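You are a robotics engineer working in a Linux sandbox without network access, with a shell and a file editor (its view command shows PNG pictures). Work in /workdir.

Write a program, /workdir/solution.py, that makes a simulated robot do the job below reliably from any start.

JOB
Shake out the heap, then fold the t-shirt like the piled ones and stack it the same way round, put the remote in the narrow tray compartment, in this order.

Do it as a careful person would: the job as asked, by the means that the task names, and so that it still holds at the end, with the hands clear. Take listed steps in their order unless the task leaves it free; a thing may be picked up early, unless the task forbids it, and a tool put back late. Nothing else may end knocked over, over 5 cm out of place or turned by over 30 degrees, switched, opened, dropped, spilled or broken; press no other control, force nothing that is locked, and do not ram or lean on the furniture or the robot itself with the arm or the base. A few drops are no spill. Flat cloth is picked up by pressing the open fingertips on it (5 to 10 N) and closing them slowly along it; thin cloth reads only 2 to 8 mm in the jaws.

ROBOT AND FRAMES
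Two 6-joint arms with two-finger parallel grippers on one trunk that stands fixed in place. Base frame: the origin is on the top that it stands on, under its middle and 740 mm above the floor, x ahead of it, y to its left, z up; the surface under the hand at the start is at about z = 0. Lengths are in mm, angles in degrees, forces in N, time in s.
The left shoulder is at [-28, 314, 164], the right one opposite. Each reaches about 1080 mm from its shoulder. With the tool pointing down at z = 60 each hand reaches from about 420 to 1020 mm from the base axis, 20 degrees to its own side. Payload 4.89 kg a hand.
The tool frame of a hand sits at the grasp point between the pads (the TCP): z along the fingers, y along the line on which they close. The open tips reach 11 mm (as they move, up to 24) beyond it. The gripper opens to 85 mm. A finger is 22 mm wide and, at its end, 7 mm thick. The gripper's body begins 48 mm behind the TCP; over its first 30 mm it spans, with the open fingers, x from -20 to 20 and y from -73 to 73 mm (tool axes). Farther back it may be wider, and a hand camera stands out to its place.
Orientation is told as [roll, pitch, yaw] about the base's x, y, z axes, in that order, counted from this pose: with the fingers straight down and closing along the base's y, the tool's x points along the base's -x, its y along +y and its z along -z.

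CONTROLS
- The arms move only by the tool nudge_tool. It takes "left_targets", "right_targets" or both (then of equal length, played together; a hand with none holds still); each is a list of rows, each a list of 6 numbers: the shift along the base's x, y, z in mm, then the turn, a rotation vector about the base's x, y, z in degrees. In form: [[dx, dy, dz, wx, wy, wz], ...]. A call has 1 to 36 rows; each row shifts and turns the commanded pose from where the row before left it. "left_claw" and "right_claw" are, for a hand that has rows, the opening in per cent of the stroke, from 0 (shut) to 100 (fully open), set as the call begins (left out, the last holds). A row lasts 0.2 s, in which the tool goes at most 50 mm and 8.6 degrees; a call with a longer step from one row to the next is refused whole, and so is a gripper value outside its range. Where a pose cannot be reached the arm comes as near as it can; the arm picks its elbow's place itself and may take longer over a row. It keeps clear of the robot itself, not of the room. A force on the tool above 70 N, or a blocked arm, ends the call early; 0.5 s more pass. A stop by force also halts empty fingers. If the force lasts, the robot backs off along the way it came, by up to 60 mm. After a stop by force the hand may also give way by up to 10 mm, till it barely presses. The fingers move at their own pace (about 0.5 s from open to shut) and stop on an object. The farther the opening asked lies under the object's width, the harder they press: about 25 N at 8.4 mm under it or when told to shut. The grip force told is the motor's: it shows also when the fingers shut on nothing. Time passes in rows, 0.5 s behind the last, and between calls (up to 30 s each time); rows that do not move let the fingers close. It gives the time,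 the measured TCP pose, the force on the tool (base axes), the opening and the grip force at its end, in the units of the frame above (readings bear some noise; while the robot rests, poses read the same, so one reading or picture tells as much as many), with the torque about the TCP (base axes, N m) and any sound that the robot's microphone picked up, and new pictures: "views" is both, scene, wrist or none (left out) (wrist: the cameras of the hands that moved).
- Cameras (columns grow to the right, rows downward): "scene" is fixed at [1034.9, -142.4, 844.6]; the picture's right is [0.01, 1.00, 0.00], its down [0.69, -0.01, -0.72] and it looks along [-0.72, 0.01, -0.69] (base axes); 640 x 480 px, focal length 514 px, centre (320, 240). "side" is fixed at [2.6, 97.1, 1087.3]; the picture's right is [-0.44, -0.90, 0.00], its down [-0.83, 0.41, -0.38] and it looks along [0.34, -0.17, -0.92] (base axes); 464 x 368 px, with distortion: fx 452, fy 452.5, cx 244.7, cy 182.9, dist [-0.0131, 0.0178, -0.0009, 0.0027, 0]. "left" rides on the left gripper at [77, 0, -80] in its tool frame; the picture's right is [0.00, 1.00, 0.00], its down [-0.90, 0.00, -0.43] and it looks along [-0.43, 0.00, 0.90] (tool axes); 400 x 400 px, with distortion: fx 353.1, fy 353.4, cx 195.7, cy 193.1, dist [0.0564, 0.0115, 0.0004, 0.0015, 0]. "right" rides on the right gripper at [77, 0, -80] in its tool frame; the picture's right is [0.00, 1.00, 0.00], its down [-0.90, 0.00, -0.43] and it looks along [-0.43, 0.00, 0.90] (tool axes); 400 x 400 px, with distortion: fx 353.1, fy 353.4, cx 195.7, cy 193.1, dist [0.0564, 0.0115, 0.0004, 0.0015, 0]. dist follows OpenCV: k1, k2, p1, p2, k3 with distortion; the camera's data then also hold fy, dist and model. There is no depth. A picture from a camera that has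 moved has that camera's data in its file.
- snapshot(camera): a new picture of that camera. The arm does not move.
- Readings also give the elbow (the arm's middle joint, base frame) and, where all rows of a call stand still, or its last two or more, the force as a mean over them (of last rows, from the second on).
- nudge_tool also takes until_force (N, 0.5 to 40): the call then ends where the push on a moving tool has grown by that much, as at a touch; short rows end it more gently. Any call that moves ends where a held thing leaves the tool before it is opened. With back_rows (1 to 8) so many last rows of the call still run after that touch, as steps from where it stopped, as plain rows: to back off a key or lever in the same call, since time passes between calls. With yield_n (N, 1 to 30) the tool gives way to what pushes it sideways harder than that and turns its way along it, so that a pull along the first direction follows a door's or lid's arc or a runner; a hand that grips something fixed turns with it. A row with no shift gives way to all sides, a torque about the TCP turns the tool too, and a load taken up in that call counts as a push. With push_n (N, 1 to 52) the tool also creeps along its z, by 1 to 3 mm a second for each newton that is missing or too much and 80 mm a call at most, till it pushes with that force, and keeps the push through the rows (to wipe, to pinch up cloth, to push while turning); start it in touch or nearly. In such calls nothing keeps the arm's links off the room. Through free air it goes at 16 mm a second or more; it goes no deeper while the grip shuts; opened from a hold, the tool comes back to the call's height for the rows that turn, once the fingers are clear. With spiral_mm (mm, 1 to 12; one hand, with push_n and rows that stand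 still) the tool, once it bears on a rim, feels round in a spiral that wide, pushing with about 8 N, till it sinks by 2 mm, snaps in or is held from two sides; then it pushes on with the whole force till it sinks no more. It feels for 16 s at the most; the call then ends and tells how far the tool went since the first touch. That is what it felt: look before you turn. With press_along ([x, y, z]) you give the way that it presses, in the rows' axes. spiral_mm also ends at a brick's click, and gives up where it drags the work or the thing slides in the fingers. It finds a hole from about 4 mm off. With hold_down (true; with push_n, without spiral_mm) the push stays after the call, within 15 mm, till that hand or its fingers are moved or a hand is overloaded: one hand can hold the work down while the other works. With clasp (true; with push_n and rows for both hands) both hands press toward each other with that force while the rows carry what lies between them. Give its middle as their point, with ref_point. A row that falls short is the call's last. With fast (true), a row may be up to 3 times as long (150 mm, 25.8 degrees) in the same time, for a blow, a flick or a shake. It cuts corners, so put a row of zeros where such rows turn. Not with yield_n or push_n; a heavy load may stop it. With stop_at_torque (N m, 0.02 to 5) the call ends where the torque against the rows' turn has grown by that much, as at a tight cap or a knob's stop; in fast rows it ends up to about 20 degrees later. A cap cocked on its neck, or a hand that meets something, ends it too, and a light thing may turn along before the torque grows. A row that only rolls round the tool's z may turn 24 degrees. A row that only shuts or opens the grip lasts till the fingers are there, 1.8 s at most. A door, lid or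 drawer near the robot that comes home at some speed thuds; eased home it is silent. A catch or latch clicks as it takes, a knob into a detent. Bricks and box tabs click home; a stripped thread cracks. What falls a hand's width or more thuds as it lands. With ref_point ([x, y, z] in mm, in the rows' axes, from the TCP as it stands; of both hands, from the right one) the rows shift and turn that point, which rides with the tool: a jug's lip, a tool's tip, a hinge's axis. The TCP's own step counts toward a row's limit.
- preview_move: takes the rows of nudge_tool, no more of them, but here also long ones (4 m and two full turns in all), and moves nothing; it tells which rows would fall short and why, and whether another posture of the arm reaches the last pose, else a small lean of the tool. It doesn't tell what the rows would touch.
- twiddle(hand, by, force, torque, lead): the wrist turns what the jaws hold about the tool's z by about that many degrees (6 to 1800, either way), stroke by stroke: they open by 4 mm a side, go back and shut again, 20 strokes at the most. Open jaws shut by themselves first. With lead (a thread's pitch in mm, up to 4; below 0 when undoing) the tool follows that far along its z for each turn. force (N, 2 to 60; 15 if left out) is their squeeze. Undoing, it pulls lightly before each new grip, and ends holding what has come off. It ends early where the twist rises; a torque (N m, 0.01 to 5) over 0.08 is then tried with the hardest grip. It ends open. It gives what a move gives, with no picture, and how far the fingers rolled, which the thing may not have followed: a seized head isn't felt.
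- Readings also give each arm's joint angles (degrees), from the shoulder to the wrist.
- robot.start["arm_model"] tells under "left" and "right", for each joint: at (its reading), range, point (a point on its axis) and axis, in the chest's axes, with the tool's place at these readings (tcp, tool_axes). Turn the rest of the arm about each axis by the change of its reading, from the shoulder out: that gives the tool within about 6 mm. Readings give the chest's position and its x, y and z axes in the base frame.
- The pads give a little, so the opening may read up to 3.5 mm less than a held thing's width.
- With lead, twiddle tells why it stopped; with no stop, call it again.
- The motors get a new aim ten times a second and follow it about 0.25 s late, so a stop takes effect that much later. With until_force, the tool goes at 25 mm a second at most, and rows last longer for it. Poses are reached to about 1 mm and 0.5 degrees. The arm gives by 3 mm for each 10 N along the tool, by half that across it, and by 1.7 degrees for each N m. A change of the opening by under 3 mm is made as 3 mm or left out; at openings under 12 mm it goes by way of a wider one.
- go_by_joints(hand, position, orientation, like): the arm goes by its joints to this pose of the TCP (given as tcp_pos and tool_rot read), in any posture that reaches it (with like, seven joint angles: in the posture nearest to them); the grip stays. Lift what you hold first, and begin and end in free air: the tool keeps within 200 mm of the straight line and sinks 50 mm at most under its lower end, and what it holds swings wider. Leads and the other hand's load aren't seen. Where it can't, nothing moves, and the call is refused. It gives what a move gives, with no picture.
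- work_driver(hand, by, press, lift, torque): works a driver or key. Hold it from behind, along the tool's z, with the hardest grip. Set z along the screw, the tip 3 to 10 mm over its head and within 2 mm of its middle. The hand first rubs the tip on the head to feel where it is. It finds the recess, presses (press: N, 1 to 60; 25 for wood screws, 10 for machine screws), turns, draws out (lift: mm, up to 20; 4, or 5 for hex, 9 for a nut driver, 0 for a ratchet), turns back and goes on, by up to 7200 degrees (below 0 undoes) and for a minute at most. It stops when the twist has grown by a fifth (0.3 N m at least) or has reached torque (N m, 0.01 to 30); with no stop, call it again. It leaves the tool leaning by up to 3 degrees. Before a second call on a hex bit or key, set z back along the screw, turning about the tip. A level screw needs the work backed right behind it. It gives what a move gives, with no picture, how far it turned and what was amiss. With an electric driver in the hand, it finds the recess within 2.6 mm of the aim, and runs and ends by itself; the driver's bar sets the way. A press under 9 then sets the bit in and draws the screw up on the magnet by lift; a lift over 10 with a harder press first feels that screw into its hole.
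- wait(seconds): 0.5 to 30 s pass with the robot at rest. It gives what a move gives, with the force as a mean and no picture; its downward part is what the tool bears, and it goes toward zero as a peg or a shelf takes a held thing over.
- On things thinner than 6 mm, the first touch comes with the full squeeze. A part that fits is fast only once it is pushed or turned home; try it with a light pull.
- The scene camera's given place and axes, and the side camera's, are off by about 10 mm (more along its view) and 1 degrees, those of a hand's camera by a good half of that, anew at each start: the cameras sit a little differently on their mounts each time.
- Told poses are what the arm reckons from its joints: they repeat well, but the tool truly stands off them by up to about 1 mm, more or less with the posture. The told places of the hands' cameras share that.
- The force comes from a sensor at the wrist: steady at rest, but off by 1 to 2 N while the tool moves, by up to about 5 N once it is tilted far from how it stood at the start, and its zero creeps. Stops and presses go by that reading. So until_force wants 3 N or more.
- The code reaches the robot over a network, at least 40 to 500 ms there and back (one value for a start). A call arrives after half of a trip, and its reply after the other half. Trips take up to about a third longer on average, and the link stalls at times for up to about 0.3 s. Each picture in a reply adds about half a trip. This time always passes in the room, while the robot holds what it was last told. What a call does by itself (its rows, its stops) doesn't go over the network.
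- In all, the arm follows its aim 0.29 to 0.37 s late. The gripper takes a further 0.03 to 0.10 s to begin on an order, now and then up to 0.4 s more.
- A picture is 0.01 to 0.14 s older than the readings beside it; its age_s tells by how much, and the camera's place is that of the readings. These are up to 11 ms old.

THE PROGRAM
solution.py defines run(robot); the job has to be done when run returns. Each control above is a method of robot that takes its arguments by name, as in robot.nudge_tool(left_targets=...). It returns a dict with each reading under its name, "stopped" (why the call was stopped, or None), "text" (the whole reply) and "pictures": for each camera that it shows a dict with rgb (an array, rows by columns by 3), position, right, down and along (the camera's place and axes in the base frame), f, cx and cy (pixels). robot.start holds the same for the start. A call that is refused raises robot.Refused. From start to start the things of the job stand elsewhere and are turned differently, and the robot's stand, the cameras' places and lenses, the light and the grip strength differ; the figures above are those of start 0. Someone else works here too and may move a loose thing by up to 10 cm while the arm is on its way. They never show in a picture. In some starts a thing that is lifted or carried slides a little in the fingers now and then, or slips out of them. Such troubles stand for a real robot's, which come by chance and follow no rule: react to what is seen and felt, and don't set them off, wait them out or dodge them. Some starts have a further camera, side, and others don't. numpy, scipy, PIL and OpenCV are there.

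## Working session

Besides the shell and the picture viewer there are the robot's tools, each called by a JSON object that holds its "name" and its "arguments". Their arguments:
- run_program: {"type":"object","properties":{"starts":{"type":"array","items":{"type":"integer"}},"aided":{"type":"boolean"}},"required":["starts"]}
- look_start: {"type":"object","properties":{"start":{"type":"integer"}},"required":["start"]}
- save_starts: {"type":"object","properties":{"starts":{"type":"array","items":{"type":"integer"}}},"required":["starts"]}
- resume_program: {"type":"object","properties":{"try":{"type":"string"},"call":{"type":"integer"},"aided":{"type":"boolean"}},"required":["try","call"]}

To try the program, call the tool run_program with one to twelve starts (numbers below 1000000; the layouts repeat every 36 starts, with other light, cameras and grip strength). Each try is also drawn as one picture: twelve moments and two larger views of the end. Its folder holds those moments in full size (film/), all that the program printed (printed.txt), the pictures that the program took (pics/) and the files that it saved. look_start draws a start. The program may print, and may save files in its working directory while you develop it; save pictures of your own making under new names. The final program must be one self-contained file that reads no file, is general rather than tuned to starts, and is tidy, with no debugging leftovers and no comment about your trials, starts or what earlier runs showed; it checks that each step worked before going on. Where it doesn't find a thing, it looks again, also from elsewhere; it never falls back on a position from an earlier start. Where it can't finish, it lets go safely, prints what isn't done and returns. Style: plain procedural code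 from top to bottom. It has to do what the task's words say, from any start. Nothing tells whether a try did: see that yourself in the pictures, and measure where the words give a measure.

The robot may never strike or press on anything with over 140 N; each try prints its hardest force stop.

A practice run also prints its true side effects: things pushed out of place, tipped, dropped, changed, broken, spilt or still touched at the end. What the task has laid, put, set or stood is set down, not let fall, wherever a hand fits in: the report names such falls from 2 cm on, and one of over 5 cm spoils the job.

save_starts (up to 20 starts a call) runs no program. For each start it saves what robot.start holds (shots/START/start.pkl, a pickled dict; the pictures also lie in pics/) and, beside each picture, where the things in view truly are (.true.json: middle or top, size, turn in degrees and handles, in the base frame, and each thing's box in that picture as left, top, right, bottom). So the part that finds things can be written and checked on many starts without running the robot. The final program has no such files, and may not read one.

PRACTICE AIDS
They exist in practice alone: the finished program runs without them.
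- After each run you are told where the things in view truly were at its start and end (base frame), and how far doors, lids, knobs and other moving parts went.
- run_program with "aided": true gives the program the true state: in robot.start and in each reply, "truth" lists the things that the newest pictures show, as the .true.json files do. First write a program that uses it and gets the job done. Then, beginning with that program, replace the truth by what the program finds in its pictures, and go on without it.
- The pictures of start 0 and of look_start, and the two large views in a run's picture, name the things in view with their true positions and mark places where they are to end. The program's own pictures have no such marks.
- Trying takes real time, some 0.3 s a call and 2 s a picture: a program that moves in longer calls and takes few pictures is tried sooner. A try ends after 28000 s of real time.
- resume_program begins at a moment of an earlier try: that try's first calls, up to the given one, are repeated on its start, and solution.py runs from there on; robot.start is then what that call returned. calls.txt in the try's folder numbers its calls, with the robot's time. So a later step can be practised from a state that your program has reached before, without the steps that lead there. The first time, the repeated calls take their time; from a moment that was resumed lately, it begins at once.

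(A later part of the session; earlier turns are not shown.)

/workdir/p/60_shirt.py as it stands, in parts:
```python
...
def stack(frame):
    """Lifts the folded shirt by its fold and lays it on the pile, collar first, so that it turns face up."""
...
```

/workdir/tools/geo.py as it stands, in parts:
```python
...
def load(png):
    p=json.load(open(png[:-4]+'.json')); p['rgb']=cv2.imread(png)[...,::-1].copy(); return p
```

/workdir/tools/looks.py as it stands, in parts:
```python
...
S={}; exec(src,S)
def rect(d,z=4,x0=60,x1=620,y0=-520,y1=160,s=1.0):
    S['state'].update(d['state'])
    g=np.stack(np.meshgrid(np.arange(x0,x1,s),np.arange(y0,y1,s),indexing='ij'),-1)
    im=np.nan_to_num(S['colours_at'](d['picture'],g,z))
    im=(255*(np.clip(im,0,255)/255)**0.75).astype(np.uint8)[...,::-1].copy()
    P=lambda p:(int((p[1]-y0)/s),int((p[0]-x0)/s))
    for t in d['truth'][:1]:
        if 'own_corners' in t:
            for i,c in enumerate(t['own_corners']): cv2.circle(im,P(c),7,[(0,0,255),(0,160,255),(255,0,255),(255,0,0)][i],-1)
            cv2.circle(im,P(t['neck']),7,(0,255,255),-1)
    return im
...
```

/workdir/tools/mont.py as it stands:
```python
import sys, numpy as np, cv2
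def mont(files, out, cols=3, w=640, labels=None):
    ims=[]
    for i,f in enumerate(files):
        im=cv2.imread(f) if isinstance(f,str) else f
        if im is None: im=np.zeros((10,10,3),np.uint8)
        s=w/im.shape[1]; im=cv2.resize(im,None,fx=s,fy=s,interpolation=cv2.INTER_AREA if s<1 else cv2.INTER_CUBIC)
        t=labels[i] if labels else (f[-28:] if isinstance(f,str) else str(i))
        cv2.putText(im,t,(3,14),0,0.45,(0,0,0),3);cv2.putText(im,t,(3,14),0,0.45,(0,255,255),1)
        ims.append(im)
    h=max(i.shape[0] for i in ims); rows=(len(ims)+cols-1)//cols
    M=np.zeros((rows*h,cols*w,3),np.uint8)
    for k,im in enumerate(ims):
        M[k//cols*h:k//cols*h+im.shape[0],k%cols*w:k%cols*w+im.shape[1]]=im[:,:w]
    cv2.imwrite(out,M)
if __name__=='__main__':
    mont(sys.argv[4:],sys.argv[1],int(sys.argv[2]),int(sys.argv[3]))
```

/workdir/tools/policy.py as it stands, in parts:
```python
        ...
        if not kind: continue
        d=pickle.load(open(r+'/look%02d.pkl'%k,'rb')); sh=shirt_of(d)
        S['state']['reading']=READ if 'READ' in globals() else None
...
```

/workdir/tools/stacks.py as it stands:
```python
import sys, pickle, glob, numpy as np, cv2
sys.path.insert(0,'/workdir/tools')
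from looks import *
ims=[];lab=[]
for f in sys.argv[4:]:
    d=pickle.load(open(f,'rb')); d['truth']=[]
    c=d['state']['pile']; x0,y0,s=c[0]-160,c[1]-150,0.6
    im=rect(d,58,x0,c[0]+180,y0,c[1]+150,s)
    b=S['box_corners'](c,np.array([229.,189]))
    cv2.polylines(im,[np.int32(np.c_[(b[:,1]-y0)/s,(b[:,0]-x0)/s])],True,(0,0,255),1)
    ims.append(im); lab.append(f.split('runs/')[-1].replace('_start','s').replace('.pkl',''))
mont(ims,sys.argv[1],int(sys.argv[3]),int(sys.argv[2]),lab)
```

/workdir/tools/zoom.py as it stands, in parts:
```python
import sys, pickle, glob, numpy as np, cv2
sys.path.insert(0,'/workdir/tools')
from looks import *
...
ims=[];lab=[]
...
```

```bash
cd /workdir && python3 tools/stacks.py /tmp/s.png 310 6 runs/023_start*/stack*.pkl; for d in runs/023_start*; do echo "== $d"; grep -oE "hem \(array\([^)]*\), [0-9.]+\) HOLD (\('[a-z ]+'|None)|Setback.*|FOLD SIDE 1|RESULT flaw [0-9.]+|print [0-9]+$" $d/log.txt | sed -E 's/hem \(array\(\[([^]]*)\]\), ([0-9.]+)\) HOLD/[\1] \2/; s/Setback in folding and stacking the shirt/SB/' | tr '\n' ';' | sed 's/  */ /g; s/print 0;//g'; echo; done
```

```text
== runs/023_start37
[ 348., -112., -124.] 0.58 None;print 1124;[ 376., -228., -180.] 0.76 ('ends';[ 472., -136., -152.] 0.81 ('corners';print 4;[ 480., -212., -180.] 1.0 ('hem and sleeve';print 5408;[328., 4., -74.] 0.99 ('hem';FOLD SIDE 1;RESULT flaw 1.33;print 488;[ 400., -168., 176.] 0.8 None;print 452;[ 240., -132., -16.] 0.73 ('ends';print 428;[ 324., -4., -116.] 0.75 ('corners';print 4888;[292., 32., -76.] 0.98 ('hem';FOLD SIDE 1;RESULT flaw 0.84;
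== runs/023_start40
[ 436., -208., -140.] 0.57 None;[ 232., -108., -24.] 0.79 None;[ 396., -228., 172.] 0.83 ('ends';[ 196., -216., 0.] 0.79 ('corners';print 5536;[ 332., -372., 92.] 0.84 ('corners';[300., -4., -80.] 0.93 ('hem';FOLD SIDE 1;RESULT flaw 0.73;
== runs/023_start43
[ 348., -116., -124.] 0.58 None;print 1124;[ 376., -240., -180.] 0.77 ('ends';[ 472., -140., -152.] 0.81 ('corners';[ 468., -212., -180.] 1.0 ('hem and sleeve';print 5324;[332., 4., -74.] 1.0 ('hem';FOLD SIDE 1;RESULT flaw 1.44;print 1100;[ 260., -124., 4.] 0.8 None;[ 364., -296., -180.] 0.8 ('ends';print 4884;[ 432., -256., 156.] 0.83 ('corners';[268., 12., -76.] 0.95 ('hem';[ 156., -188., 4.] 0.96 ('sleeve and hem';[ 336., -356., 86.] 0.79 ('hem';[ 164., -172., -4.] 0.84 ('corners';[324., 56., -96.] 0.92 ('hem';[ 540., -172., -168.] 1.0 ('hem and sleeve';[332., 4., -78.] 1.0 ('hem';FOLD SIDE 1;RESULT flaw 0.58;
== runs/023_start46
[ 436., -208., -140.] 0.58 None;[ 232., -140., -20.] 0.78 ('ends';print 4560;[ 348., -32., -132.] 0.86 ('corners';[332., 32., -88.] 0.81 ('corners';[ 496., -108., -168.] 1.0 ('hem and sleeve';[324., -16., -78.] 1.0 ('hem';FOLD SIDE 1;RESULT flaw 1.20;[ 408., -144., -176.] 0.82 None;[ 352., -248., 176.] 0.81 ('ends';print 4752;[ 192., -260., 0.] 0.81 ('corners';[ 328., -352., 92.] 0.83 ('corners';print 5144;[320., -8., -88.] 0.98 ('hem';FOLD SIDE 1;RESULT flaw 1.19;print 228;[272., -64., -8.] 0.68 None;[ 228., -108., -24.] 0.81 ('ends';[ 200., -216., 4.] 0.76 None;[ 244., -120., -20.] 0.76 ('ends';print 2644;[ 200., -116., 4.] 0.79 ('corners';[ 168., -224., 4.] 0.82 ('corners';print 5304;[ 468., -60., -132.] 0.84 ('corners';[ 504., -240., 152.] 1.0 ('sleeve and hem';SB: the arms have no room for a move;[ 504., -240., 152.] 1.0 ('sleeve and hem';SB: the arms have no room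 for a move;[ 504., -240., 152.] 1.0 ('hem';print 5460;[ 144., -156., -4.] 0.95 ('sleeve and hem';print 5588;SB: the shirt would not lie flat;
== runs/023_start49
[ 436., -208., -140.] 0.58 None;print 508;[ 240., -124., -16.] 0.79 ('ends';print 3008;[ 372., -36., -140.] 0.88 ('corners';[ 336., -368., 96.] 0.82 ('corners';print 540;[ 472., -236., 160.] 1.0 ('hem';FOLD SIDE 1;SB: a move fell short: out of reach;[ 464., -276., 144.] 0.82 ('ends';SB: a move fell short: out of reach;[ 464., -276., 144.] 0.83 ('ends';SB: the arms have no room for a move;[ 464., -276., 144.] 0.83 ('ends';SB: a move fell short: out of reach;[ 464., -276., 144.] 0.83 ('ends';SB: the arms have no room for a move;[ 464., -276., 144.] 0.83 ('ends';SB: a move fell short: out of reach;[ 464., -276., 144.] 0.83 None;[ 228., -176., -20.] 0.79 ('ends';print 2320;[ 480., -140., -164.] 0.81 ('corners';[ 548., -220., 168.] 0.96 ('hem and sleeve';[328., -12., -74.] 0.99 ('hem';[ 144., -184., 0.] 1.0 ('sleeve and hem';[ 364., -356., 82.] 0.98 ('hem';FOLD SIDE 1;RESULT flaw 0.83;
== runs/023_start52
[ 344., -120., -124.] 0.57 None;print 28;[ 392., -132., -168.] 0.81 ('ends';[ 512., -100., -176.] 1.0 ('hem and sleeve';[340., -4., -82.] 1.0 ('hem';FOLD SIDE 1;RESULT flaw 0.82;
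== runs/023_start60
[ 348., -112., -124.] 0.58 None;print 1144;[ 376., -240., -180.] 0.78 ('ends';[ 468., -128., -152.] 0.81 ('corners';print 28;[ 480., -204., -180.] 1.0 ('hem and sleeve';print 5516;[328., 16., -78.] 1.0 ('hem';FOLD SIDE 1;RESULT flaw 0.98;
== runs/023_start61
[ 260., -184., 40.] 0.58 None;print 1132;[ 192., -204., -24.] 0.82 ('ends';[ 408., -124., -160.] 0.82 ('corners';print 2920;[ 500., -184., 168.] 0.99 ('hem';FOLD SIDE 1;RESULT flaw 1.72;print 1032;[ 408., -192., 172.] 0.78 ('ends';print 524;[ 372., -308., 116.] 0.86 ('corners';[ 296., -380., 76.] 0.95 ('hem';SB: the arms have no room for a move;[ 296., -380., 76.] 0.94 ('hem';SB: the arms have no room for a move;[ 296., -380., 76.] 0.94 ('sleeve and hem';[ 344., -360., 74.] 0.98 ('hem';FOLD SIDE 1;RESULT flaw 0.77;
== runs/023_start63
[ 436., -208., -140.] 0.57 None;[ 216., -140., -24.] 0.76 ('ends';print 1088;[ 392., -48., -140.] 0.79 ('corners';[ 320., -312., 88.] 0.92 ('corners';print 5328;[ 180., -188., 4.] 0.89 ('sleeve and hem';print 5508;[ 360., -332., 86.] 1.0 ('hem';[ 128., -184., 4.] 0.98 ('sleeve and hem';[ 356., -348., 82.] 1.0 ('hem';FOLD SIDE 1;RESULT flaw 1.47;print 600;[ 404., -148., -180.] 0.81 None;print 5248;[ 240., -116., -24.] 0.85 ('ends';print 408;[ 380., -280., 168.] 0.75 ('corners';print 5488;[272., 32., -68.] 0.84 ('corners';[ 436., -372., 116.] 0.87 ('hem';[ 556., -232., 168.] 0.98 ('sleeve and hem';SB: the arms have no room for a move;[ 556., -232., 168.] 0.98 ('sleeve and hem';SB: the arms have no room for a move;[ 556., -232., 168.] 0.98 ('hem';print 5640;[ 140., -168., 4.] 0.95 ('hem and sleeve';SB: the arms have no room for a move;print 5656;[ 140., -168., 4.] 0.95 ('hem and sleeve';SB: the arms have no room for a move;print 5628;[ 140., -168., 4.] 0.95 ('hem and sleeve';SB: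 the arms have no room for a move;print 5644;[ 140., -168., 4.] 0.95 ('sleeve and hem';SB: a move fell short: out of reach;print 5656;[ 140., -168., 4.] 0.95 ('hem';SB: a move fell short: out of reach;print 5644;[ 140., -168., 4.] 0.95 ('hem and sleeve';SB: the arms have no room for a move;print 5672;SB: the shirt would not lie flat;
== runs/023_start67
[ 352., -116., -124.] 0.57 None;print 1156;[ 376., -256., 176.] 0.78 ('ends';[ 472., -104., -152.] 0.81 ('corners';[ 480., -196., -180.] 1.0 ('hem and sleeve';print 5496;[332., 12., -78.] 1.0 ('hem';FOLD SIDE 1;RESULT flaw 1.15;print 268;[ 412., -136., -176.] 0.83 None;print 324;[ 368., -272., 176.] 0.77 ('ends';print 1104;[ 432., -236., 152.] 0.83 ('corners';[ 172., -196., 0.] 0.97 ('hem';[ 452., -332., 116.] 0.8 ('corners';print 4632;[304., -8., -76.] 0.9 ('hem';FOLD SIDE 1;SB: the folded shirt has not the size of those on the pile;[ 468., -240., 92.] 0.6 None;print 2128;[ 192., -268., 4.] 0.77 ('ends';print 4020;[ 380., -44., -148.] 0.81 ('corners';[ 488., -200., 176.] 1.0 ('hem and sleeve';[332., 20., -74.] 1.0 ('hem';FOLD SIDE 1;RESULT flaw 0.69;
== runs/023_start68
[ 264., -184., 40.] 0.58 None;print 320;[ 388., -276., 172.] 0.77 ('ends';[ 424., -152., -160.] 0.8 ('corners';[ 476., -176., -176.] 1.0 ('hem and sleeve';print 440;[324., -4., -82.] 0.86 ('hem';FOLD SIDE 1;RESULT flaw 1.13;print 520;[ 288., -140., 8.] 0.73 ('ends';print 4096;[ 356., -364., 120.] 0.81 ('corners';[ 292., -376., 76.] 0.85 ('corners';print 3976;[ 164., -180., 0.] 0.84 ('corners';[ 280., -352., 84.] 0.97 ('hem';SB: the arms have no room for a move;[ 284., -352., 88.] 0.97 ('hem';SB: the arms have no room for a move;[ 280., -352., 84.] 0.97 ('hem';SB: the arms have no room for a move;[ 280., -352., 84.] 0.97 ('hem';SB: a move fell short: stopped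 in row 27 (right hand): the arm was blocked (arm near the robot's body); the commanded pose is now the measured one;[ 280., -352., 84.] 0.97 ('sleeve and hem';print 3520;[ 316., -328., 94.] 0.98 ('hem';SB: a move fell short: out of reach;print 3548;[ 316., -328., 94.] 0.98 ('hem';SB: a move fell short: out of reach;print 3540;[ 316., -328., 94.] 0.98 ('sleeve and hem';print 3516;[ 368., -316., 94.] 0.97 ('hem';[ 136., -176., -4.] 0.97 ('sleeve and hem';[ 368., -328., 94.] 0.93 ('hem';[ 164., -188., 4.] 0.95 ('sleeve and hem';[ 356., -328., 94.] 0.96 ('hem';SB: the shirt would not lie flat;
== runs/023_start69
[ 436., -208., -140.] 0.58 None;[ 220., -124., -24.] 0.78 ('ends';print 4212;[ 204., -112., 4.] 0.8 ('corners';[ 308., -368., 84.] 0.89 ('hem';SB: the arms have no room for a move;[ 308., -368., 84.] 0.89 ('hem';SB: the arms have no room for a move;[ 308., -368., 84.] 0.89 ('sleeve and hem';[ 348., -344., 82.] 0.9 ('hem';FOLD SIDE 1;RESULT flaw 0.70;
```

View /tmp/s.png

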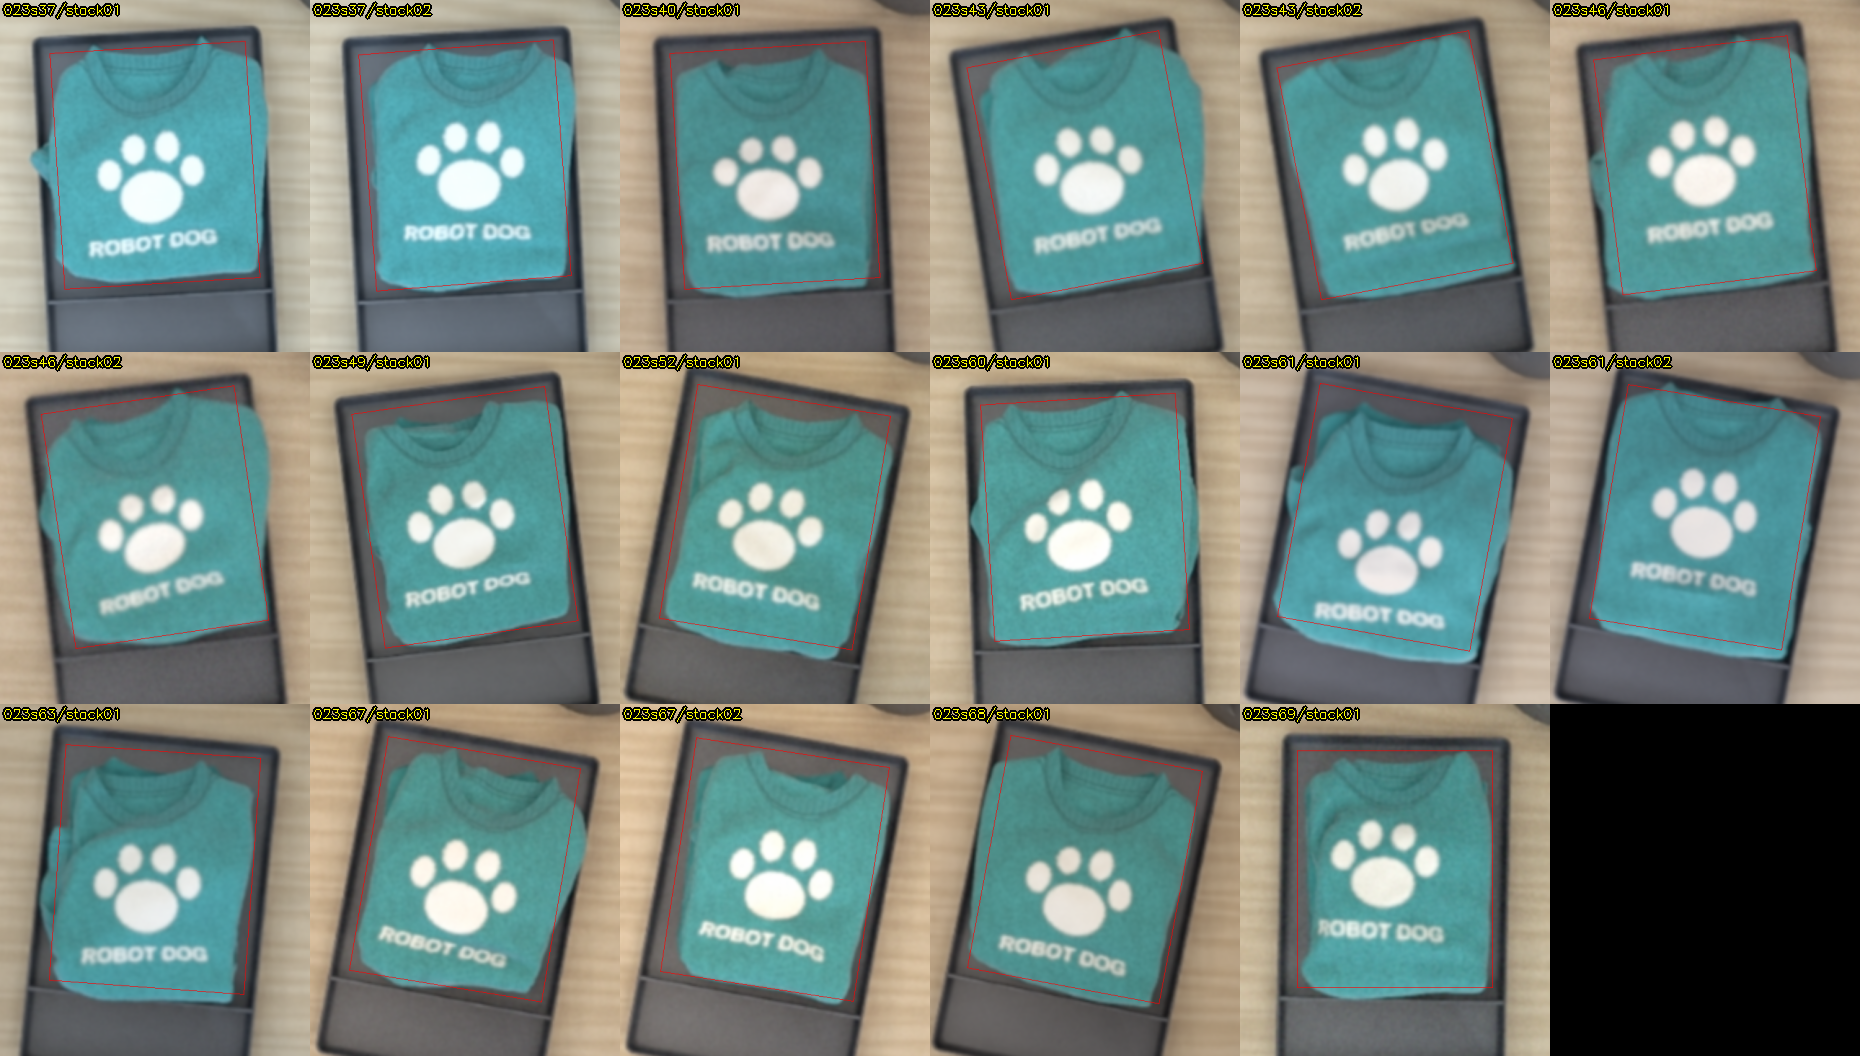

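```bash
cd /workdir && cat tools/zoom.py; cat > tools/folds.py <<'E'
# folds.py out w runs... : the four looks before each stacking, then the stack
import sys,re,pickle,numpy as np,cv2; sys.path.insert(0,'/workdir/tools')
from looks import S,rect
from mont import mont
out,w=sys.argv[1],int(sys.argv[2]); ims=[];lab=[]
for a in sys.argv[3:]:
    r,*which=a.split(':')
    txt=open(r+'/log.txt').read(); seq=re.findall(r'LOOK (\d+)|RESULT flaw ([0-9.inf]+)',txt); last=[];n=0
    for l,f in seq:
        if l: last.append(int(l)); continue
        n+=1
        if which and str(n) not in which[0]: continue
        for k in last[-4:]:
            ims.append(rect(pickle.load(open(r+'/look%02d.pkl'%k,'rb')),8,110,610,-430,70)); lab.append(r[5:].replace('_start','s')+' L%d'%k)
        d=pickle.load(open(r+'/stack%02d.pkl'%n,'rb')); S['state'].update(d['state']); p=S['state']['pile']
        g=np.stack(np.meshgrid(np.arange(250,-250,-1.),np.arange(-250,250,1.),indexing='ij'),-1)
        im=np.nan_to_num(S['colours_at'](d['picture'],S['placed'](g,p),58)); im=(255*(np.clip(im,0,255)/255)**0.75).astype(np.uint8)[...,::-1].copy()
        cv2.rectangle(im,(250-94,250-114),(250+94,250+114),(0,0,255),1); ims.append(im); lab.append('flaw '+f)
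mont(ims,out,5,w,lab)
E
python3 tools/folds.py /tmp/f.png 330 runs/023_start37:1 runs/023_start43:1 runs/023_start46:12 runs/023_start60; python3 tools/folds.py /tmp/g.png 330 runs/023_start61:1 runs/023_start63 runs/023_start67:1 runs/023_start68 runs/023_start49
```

```text
import sys, pickle, glob, numpy as np, cv2
sys.path.insert(0,'/workdir/tools')
from looks import *
out,w,cols,z,x0,x1,y0,y1=sys.argv[1],*map(int,sys.argv[2:9])
ims=[];lab=[]
for f in sys.argv[9:]:
    d=pickle.load(open(f,'rb')); im=rect(d,z,x0,x1,y0,y1,0.7)
    for x in range(-100,700,50): cv2.line(im,(0,int((x-x0)/.7)),(12,int((x-x0)/.7)),(0,0,255),2)
    for y in range(-700,500,50): cv2.line(im,(int((y-y0)/.7),im.shape[0]-(24 if y==0 else 12)),(int((y-y0)/.7),im.shape[0]),(0,0,255),2)
    ims.append(im); lab.append(f.split('runs/')[-1].replace('_start','s').replace('/look',' L').replace('.pkl','')+' top %s'%(d['truth'][0]['top_z'] if d['truth'] else '?'))
mont(ims,out,cols,w,lab)
```

View /tmp/f.png

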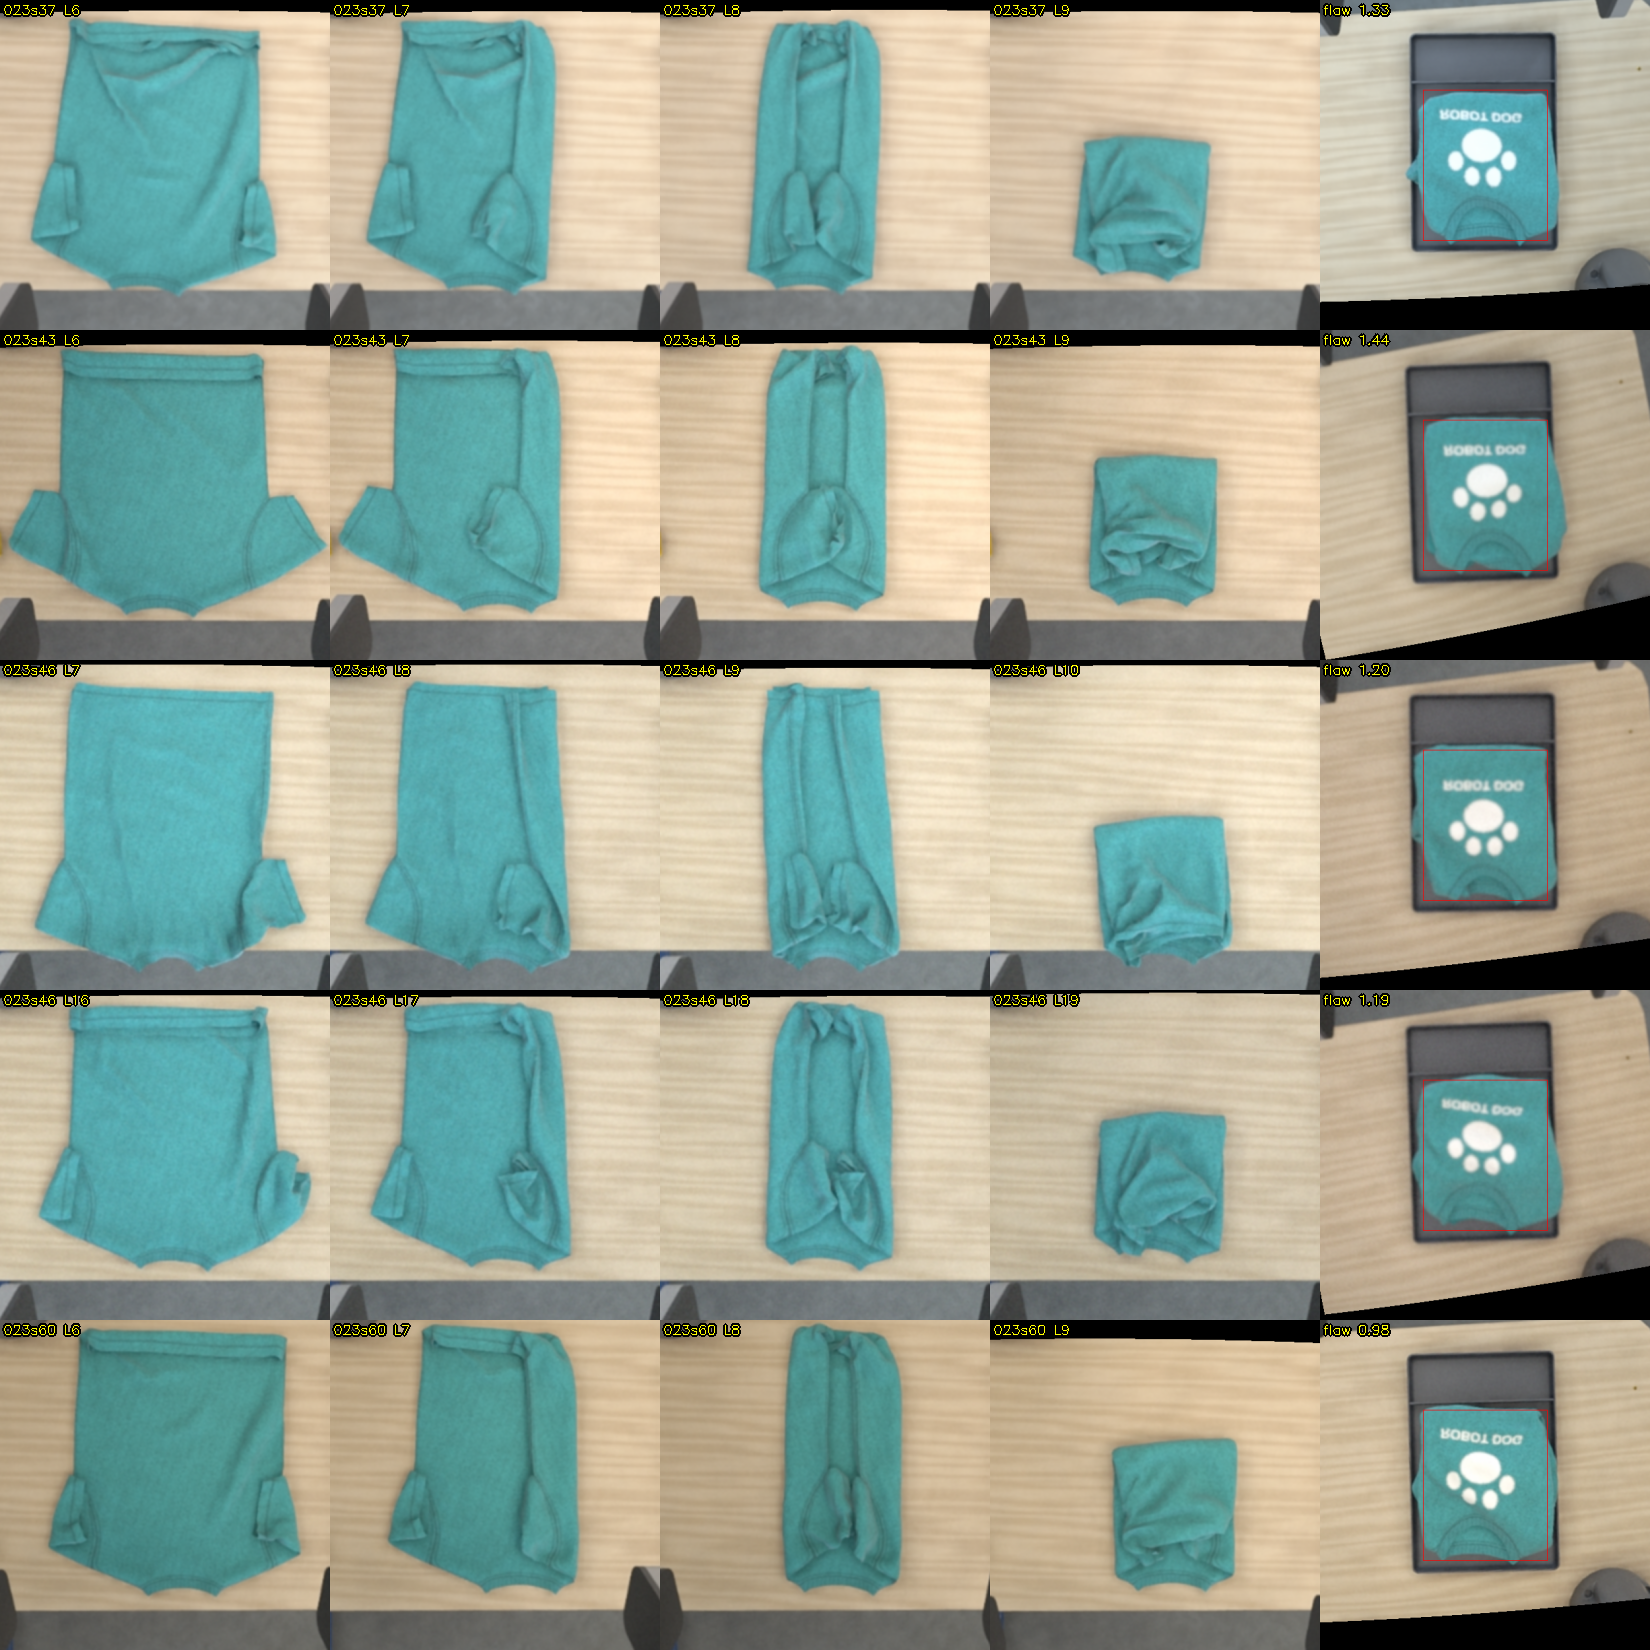

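View /tmp/g.png

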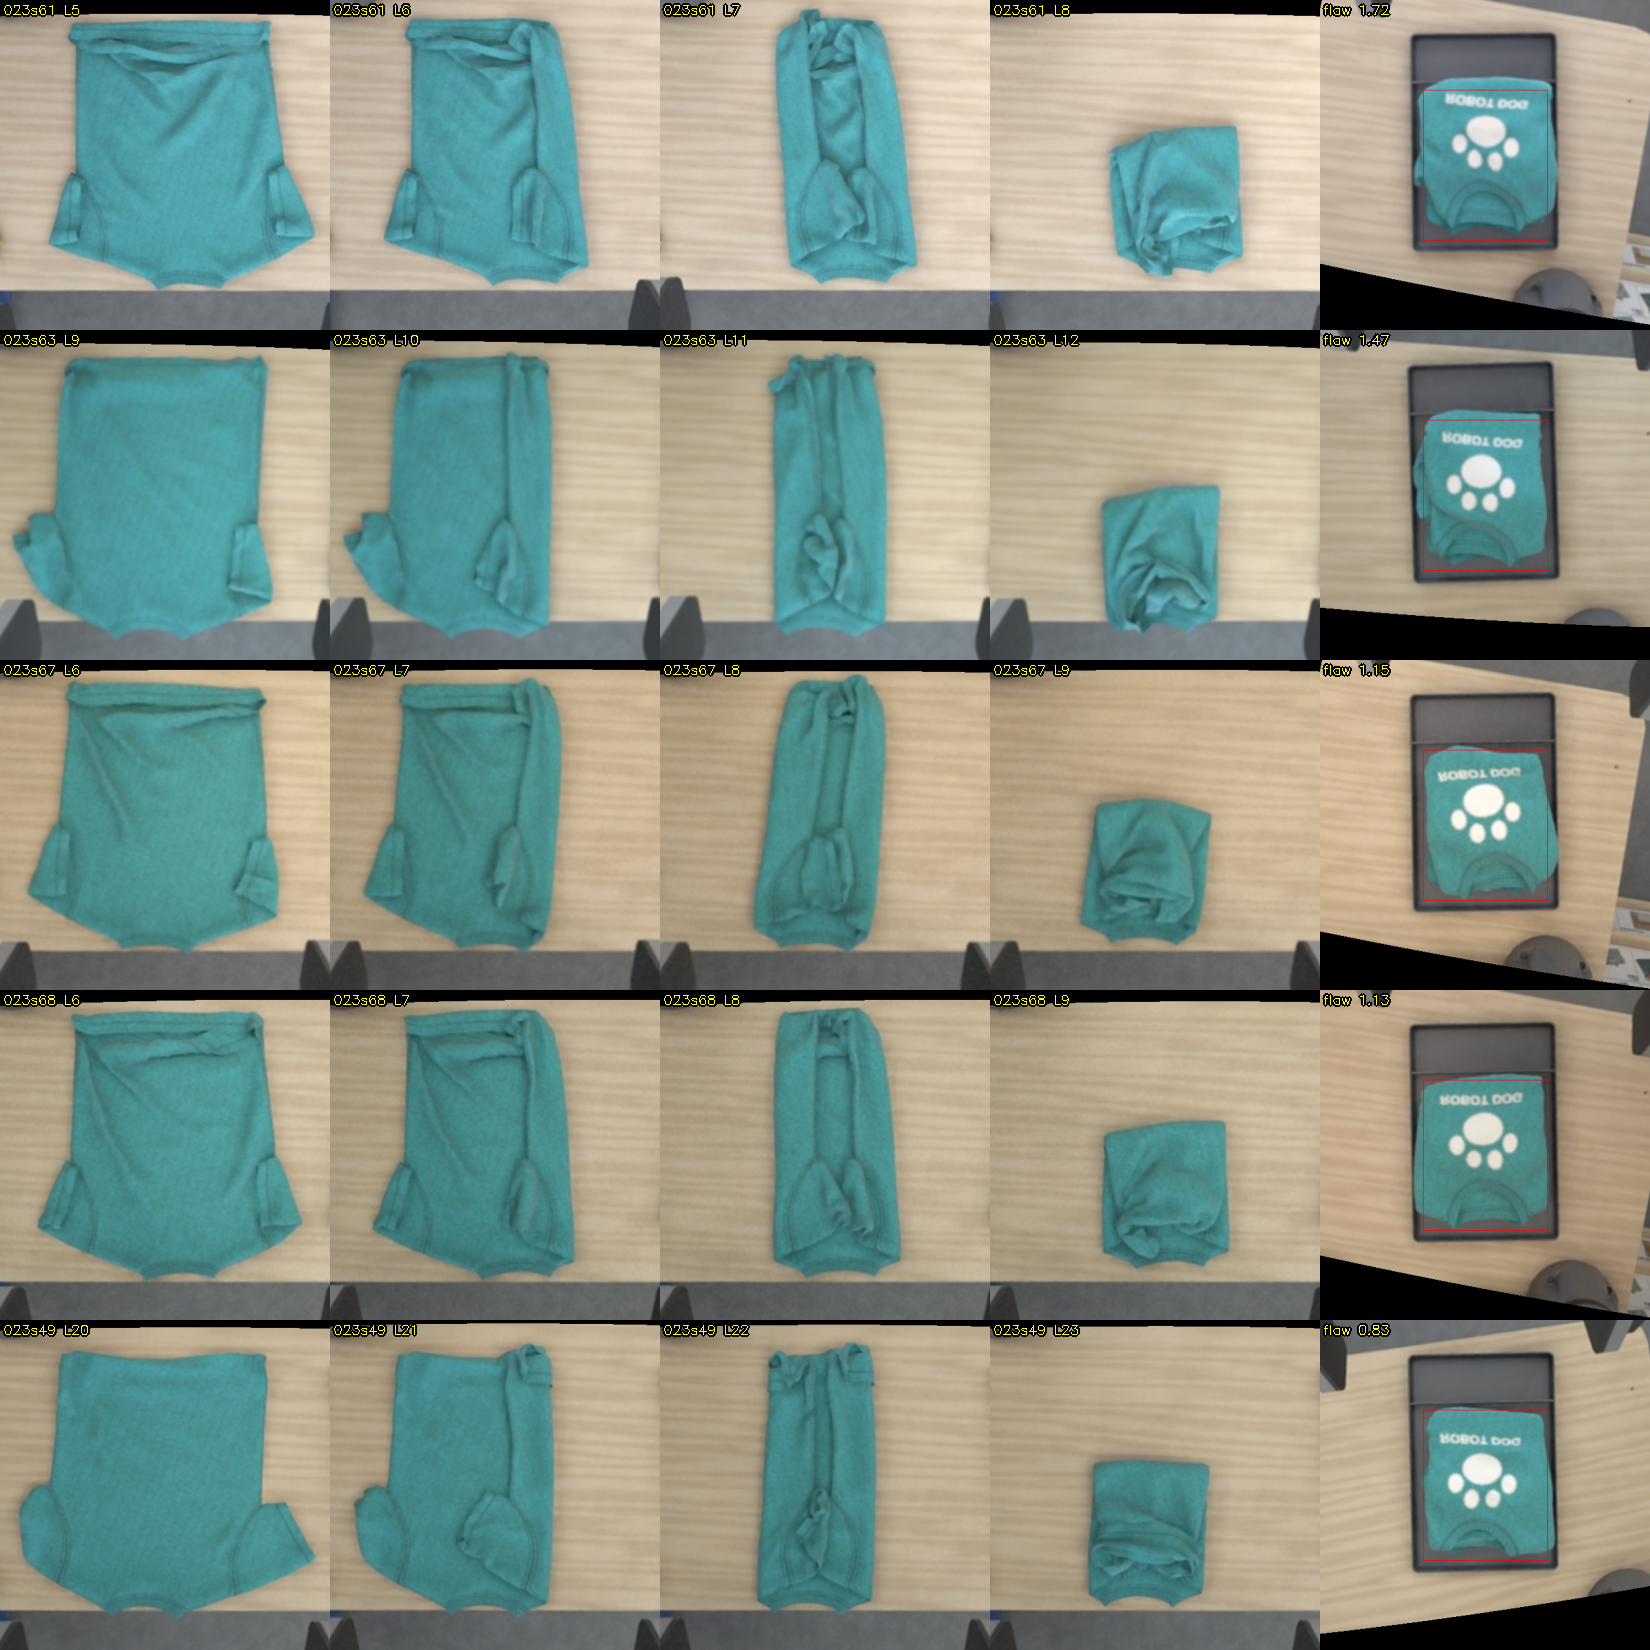

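```bash
cd /workdir && for s in 49 63 68 46 69; do echo "=== $s"; grep -B2 -A2 -E "^Setback" runs/023_start$s/log.txt | cut -c1-210 | grep -vE "area|^--"; done | head -150
```

```text
=== 49
      CREASES [ 104.1 -164.9   -3.3] [[84, 94]] end 27 neck []
   FOLD SIDE -1
Setback in folding and stacking the shirt: a move fell short: out of reach
  let go         c=108 t=270 w=1811 | l [156, -274, 133, -175, 51, 11] F=[0, -2, -4] o=36.3 g=0 | r [366, -367, 140, -160, 26, 11] F=[1, 2, 2] o=35.9 g=0 | 
      follow < travel < pinch < fold_side < fold_sides < do_shirt < run
      hem (array([ 464., -276.,  144.]), 0.82) HOLD ('ends', [500, -109], [145, -315])
Setback in folding and stacking the shirt: a move fell short: out of reach
  let go         c=113 t=286 w=1829 | l [500, -109, 39, -59, 0, 0] F=[0, 0, 0] o=36.3 g=0 | r [147, -321, 59, -75, -9, 46] F=[-1, 0, 2] o=36.3 g=0 | 
      follow < travel < pinch < shake_and_lay < shake_out < do_shirt < run
      hem (array([ 464., -276.,  144.]), 0.83) HOLD ('ends', [145, -315], [499, -107])
Setback in folding and stacking the shirt: the arms have no room for a move
  let go         c=117 t=295 w=1841 | l [450, 471, 280, -20, 0, 0] F=[0, -1, 0] o=43.7 g=0 | r [451, -165, 458, 0, 25, 0] F=[0, 2, 0] o=85.3 g=0 | 
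      follow < travel < pinch < shake_and_lay < shake_out < do_shirt < run
      hem (array([ 464., -276.,  144.]), 0.83) HOLD ('ends', [499, -107], [145, -315])
Setback in folding and stacking the shirt: a move fell short: out of reach
  let go         c=122 t=306 w=1854 | l [499, -108, 38, -60, 0, 0] F=[0, 0, 1] o=36.3 g=0 | r [146, -320, 58, -75, -9, 46] F=[-1, 0, 2] o=36.3 g=0 | 
      follow < travel < pinch < shake_and_lay < shake_out < do_shirt < run
      hem (array([ 464., -276.,  144.]), 0.83) HOLD ('ends', [145, -315], [499, -107])
Setback in folding and stacking the shirt: the arms have no room for a move
  let go         c=126 t=316 w=1870 | l [450, 470, 280, -20, 0, 0] F=[0, -1, 0] o=43.7 g=0 | r [451, -165, 458, 0, 25, 0] F=[1, 2, 0] o=85.3 g=0 | 
      follow < travel < pinch < shake_and_lay < shake_out < do_shirt < run
      hem (array([ 464., -276.,  144.]), 0.83) HOLD ('ends', [499, -107], [145, -315])
Setback in folding and stacking the shirt: a move fell short: out of reach
  let go         c=131 t=327 w=1886 | l [499, -108, 39, -60, 0, 0] F=[-1, 0, 0] o=36.3 g=0 | r [147, -321, 59, -75, -9, 46] F=[-1, -1, 2] o=35.7 g=0 | 
      follow < travel < pinch < shake_and_lay < shake_out < do_shirt < run
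=== 63
      hem (array([ 556., -232.,  168.]), 0.98) HOLD ('sleeve and hem', [191, -338], [506, -372])
Setback in folding and stacking the shirt: the arms have no room for a move
  let go         c=266 t=707 w=4679 | l [451, 469, 280, -20, 0, 0] F=[-1, -1, 0] o=30.4 g=0 | r [452, -165, 458, 0, 25, 0] F=[-1, 1, 0] o=85.2 g=0 | 
      follow < travel < pinch < shake_and_lay < shake_out < do_shirt < run
      hem (array([ 556., -232.,  168.]), 0.98) HOLD ('sleeve and hem', [189, -338], [505, -372])
Setback in folding and stacking the shirt: the arms have no room for a move
  let go         c=270 t=713 w=4688 | l [450, 470, 280, -20, 0, 0] F=[-1, -2, 0] o=37.2 g=0 | r [451, -165, 458, 0, 25, 0] F=[0, 1, 0] o=85.2 g=0 | 
      follow < travel < pinch < shake_and_lay < shake_out < do_shirt < run
      hem (array([ 140., -168.,    4.]), 0.95) HOLD ('hem and sleeve', [151, -333], [434, -336])
Setback in folding and stacking the shirt: the arms have no room for a move
  let go         c=289 t=756 w=4865 | l [450, 469, 280, -20, 0, 0] F=[0, -1, 0] o=29.6 g=0 | r [382, -159, 459, 0, 25, 0] F=[0, 1, -1] o=85.2 g=0 | 
      follow < travel < pinch < shake_and_lay < shake_out < do_shirt < run
      hem (array([ 140., -168.,    4.]), 0.95) HOLD ('hem and sleeve', [151, -333], [434, -336])
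Setback in folding and stacking the shirt: the arms have no room for a move
  let go         c=295 t=765 w=4878 | l [450, 470, 280, -20, 0, 0] F=[-1, -1, 0] o=36.8 g=0 | r [382, -160, 458, 0, 25, 0] F=[0, 1, 0] o=85.2 g=0 | 
      follow < travel < pinch < shake_and_lay < shake_out < do_shirt < run
      hem (array([ 140., -168.,    4.]), 0.95) HOLD ('hem and sleeve', [151, -333], [434, -336])
Setback in folding and stacking the shirt: the arms have no room for a move
  let go         c=301 t=774 w=4889 | l [449, 470, 281, -20, 0, 0] F=[-1, -1, 0] o=43.6 g=0 | r [382, -159, 458, 0, 25, 0] F=[0, 1, -1] o=85.2 g=0 | 
      follow < travel < pinch < shake_and_lay < shake_out < do_shirt < run
      hem (array([ 140., -168.,    4.]), 0.95) HOLD ('sleeve and hem', [434, -336], [151, -333])
Setback in folding and stacking the shirt: a move fell short: out of reach
  let go         c=308 t=789 w=4907 | l [434, -336, 40, -91, 0, 0] F=[-1, -1, 0] o=35.6 g=0 | r [150, -339, 66, -91, 2, 48] F=[2, 0, 0] o=36.0 g=0 | 
      follow < travel < pinch < shake_and_lay < shake_out < do_shirt < run
      hem (array([ 140., -168.,    4.]), 0.95) HOLD ('hem', [148, -34], [151, -333])
Setback in folding and stacking the shirt: a move fell short: out of reach
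  let go         c=316 t=812 w=4932 | l [142, -34, 125, 0, 13, 0] F=[-1, -1, 0] o=36.8 g=0 | r [157, -326, 142, -156, 45, 11] F=[0, 2, 0] o=36.0 g=0 | 
      follow < travel < pinch < shake_and_lay < shake_out < do_shirt < run
      hem (array([ 140., -168.,    4.]), 0.95) HOLD ('hem and sleeve', [151, -333], [434, -336])
Setback in folding and stacking the shirt: the arms have no room for a move
  let go         c=322 t=825 w=4949 | l [451, 470, 280, -20, 0, 0] F=[-1, -2, 0] o=43.6 g=0 | r [383, -159, 458, 0, 25, 0] F=[0, 1, 0] o=84.8 g=0 | 
      follow < travel < pinch < shake_and_lay < shake_out < do_shirt < run
  LOOK 27        c=326 t=831 w=4956 | l [450, 470, 280, -20, 0, 0] F=[-1, -2, 0] o=50.8 g=0 | r [450, -165, 457, 0, 25, 0] F=[0, 1, 0] o=84.8 g=0 | 
Setback in folding and stacking the shirt: the shirt would not lie flat
  let go         c=326 t=831 w=4956 | l [450, 470, 280, -20, 0, 0] F=[-1, -2, 0] o=50.8 g=0 | r [450, -165, 457, 0, 25, 0] F=[0, 1, 0] o=84.8 g=0 | 
      shake_out < do_shirt < run
=== 68
      hem (array([ 280., -352.,   84.]), 0.97) HOLD ('hem', [146, -332], [422, -346])
Setback in folding and stacking the shirt: the arms have no room for a move
  let go         c=223 t=544 w=3766 | l [450, 470, 280, -20, 0, 0] F=[0, -1, 0] o=29.6 g=0 | r [429, -158, 458, 0, 25, 0] F=[0, 0, 1] o=84.7 g=0 | 
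      follow < travel < pinch < shake_and_lay < shake_out < do_shirt < run
      hem (array([ 284., -352.,   88.]), 0.97) HOLD ('hem', [146, -332], [422, -345])
Setback in folding and stacking the shirt: the arms have no room for a move
  let go         c=227 t=549 w=3774 | l [450, 471, 280, -20, 0, 0] F=[0, -1, 0] o=36.8 g=0 | r [451, -165, 458, 0, 25, 0] F=[-1, 0, 1] o=84.7 g=0 | 
      follow < travel < pinch < shake_and_lay < shake_out < do_shirt < run
      hem (array([ 280., -352.,   84.]), 0.97) HOLD ('hem', [146, -332], [422, -346])
Setback in folding and stacking the shirt: the arms have no room for a move
  let go         c=233 t=557 w=3785 | l [450, 471, 280, -20, 0, 0] F=[0, 0, 0] o=43.5 g=0 | r [428, -158, 458, 0, 25, 0] F=[0, 0, 1] o=84.7 g=0 | 
      follow < travel < pinch < shake_and_lay < shake_out < do_shirt < run
      hem (array([ 280., -352.,   84.]), 0.97) HOLD ('hem', [422, -346], [146, -332])
Setback in folding and stacking the shirt: a move fell short: stopped in row 27 (right hand): the arm was blocked (arm near the robot's body); the commanded pose is now the measured one
  let go         c=238 t=568 w=3801 | l [422, -346, 98, -93, 0, 0] F=[0, 0, -1] o=35.7 g=0 | r [147, -339, 99, -93, 5, 53] F=[2, 0, 0] o=36.0 g=0 | stopped in row 27 (right hand): the arm 
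      follow < travel < pinch < shake_and_lay < shake_out < do_shirt < run
      hem (array([ 316., -328.,   94.]), 0.98) HOLD ('hem', [453, -315], [162, -326])
Setback in folding and stacking the shirt: a move fell short: out of reach
  let go         c=261 t=628 w=4119 | l [452, -315, 38, -88, 0, 0] F=[0, 0, 1] o=36.0 g=0 | r [163, -332, 52, -88, -2, 46] F=[1, 1, 1] o=36.5 g=0 | 
      follow < travel < pinch < shake_and_lay < shake_out < do_shirt < run
      hem (array([ 316., -328.,   94.]), 0.98) HOLD ('hem', [453, -315], [163, -325])
Setback in folding and stacking the shirt: a move fell short: out of reach
  let go         c=266 t=643 w=4143 | l [453, -315, 10, -88, 0, 0] F=[0, 0, 0] o=36.0 g=0 | r [163, -332, 39, -88, -1, 45] F=[1, 1, 0] o=36.5 g=0 | 
      follow < travel < pinch < shake_and_lay < shake_out < do_shirt < run
      SEAMS [ 117.  -174.    -0.5] misfit 13.6 hem [[53, 140], [55, -134]] sleeves [132, 184] neck []
Setback in folding and stacking the shirt: the shirt would not lie flat
  let go         c=356 t=878 w=5471 | l [451, 470, 280, -20, 0, 0] F=[0, 0, 0] o=30.4 g=0 | r [450, -165, 457, 0, 25, 0] F=[-1, 0, 1] o=85.3 g=0 | 
      shake_out < do_shirt < run
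=== 46
      hem (array([ 504., -240.,  152.]), 1.0) HOLD ('sleeve and hem', [176, -299], [437, -351])
Setback in folding and stacking the shirt: the arms have no room for a move
  let go         c=382 t=1074 w=6922 | l [450, 470, 281, -20, 0, 0] F=[0, 0, -2] o=30.3 g=0 | r [451, -164, 458, 0, 25, 0] F=[0, 0, 0] o=85.2 g=0 | 
      follow < travel < pinch < shake_and_lay < shake_out < do_shirt < run
      hem (array([ 504., -240.,  152.]), 1.0) HOLD ('sleeve and hem', [176, -299], [437, -351])
Setback in folding and stacking the shirt: the arms have no room for a move
  let go         c=386 t=1080 w=6930 | l [449, 470, 280, -20, 0, 0] F=[0, 0, -1] o=37.2 g=0 | r [452, -165, 458, 0, 25, 0] F=[0, 0, 0] o=85.2 g=0 | 
      follow < travel < pinch < shake_and_lay < shake_out < do_shirt < run
  LOOK 31        c=416 t=1163 w=7371 | l [449, 468, 280, -20, 0, 0] F=[1, 1, -1] o=30.0 g=0 | r [450, -165, 457, 0, 25, 0] F=[0, 0, 0] o=85.2 g=0 | 
Setback in folding and stacking the shirt: the shirt would not lie flat
  let go         c=416 t=1163 w=7371 | l [449, 468, 280, -20, 0, 0] F=[1, 1, -1] o=30.0 g=0 | r [450, -165, 457, 0, 25, 0] F=[0, 0, 0] o=85.2 g=0 | 
      shake_out < do_shirt < run
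=== 69
      hem (array([ 308., -368.,   84.]), 0.89) HOLD ('hem', [181, -332], [446, -362])
Setback in folding and stacking the shirt: the arms have no room for a move
  let go         c=74 t=182 w=1123 | l [450, 470, 280, -20, 0, 0] F=[0, 0, 0] o=30.5 g=0 | r [451, -165, 457, 0, 25, 0] F=[0, 0, 2] o=85.2 g=0 | 
      follow < travel < pinch < shake_and_lay < shake_out < do_shirt < run
      hem (array([ 308., -368.,   84.]), 0.89) HOLD ('hem', [181, -332], [446, -362])
Setback in folding and stacking the shirt: the arms have no room for a move
  let go         c=78 t=188 w=1132 | l [450, 470, 280, -20, 0, 0] F=[0, -1, 0] o=37.5 g=0 | r [451, -165, 458, 0, 25, 0] F=[0, 0, 2] o=85.2 g=0 | 
      follow < travel < pinch < shake_and_lay < shake_out < do_shirt < run
```

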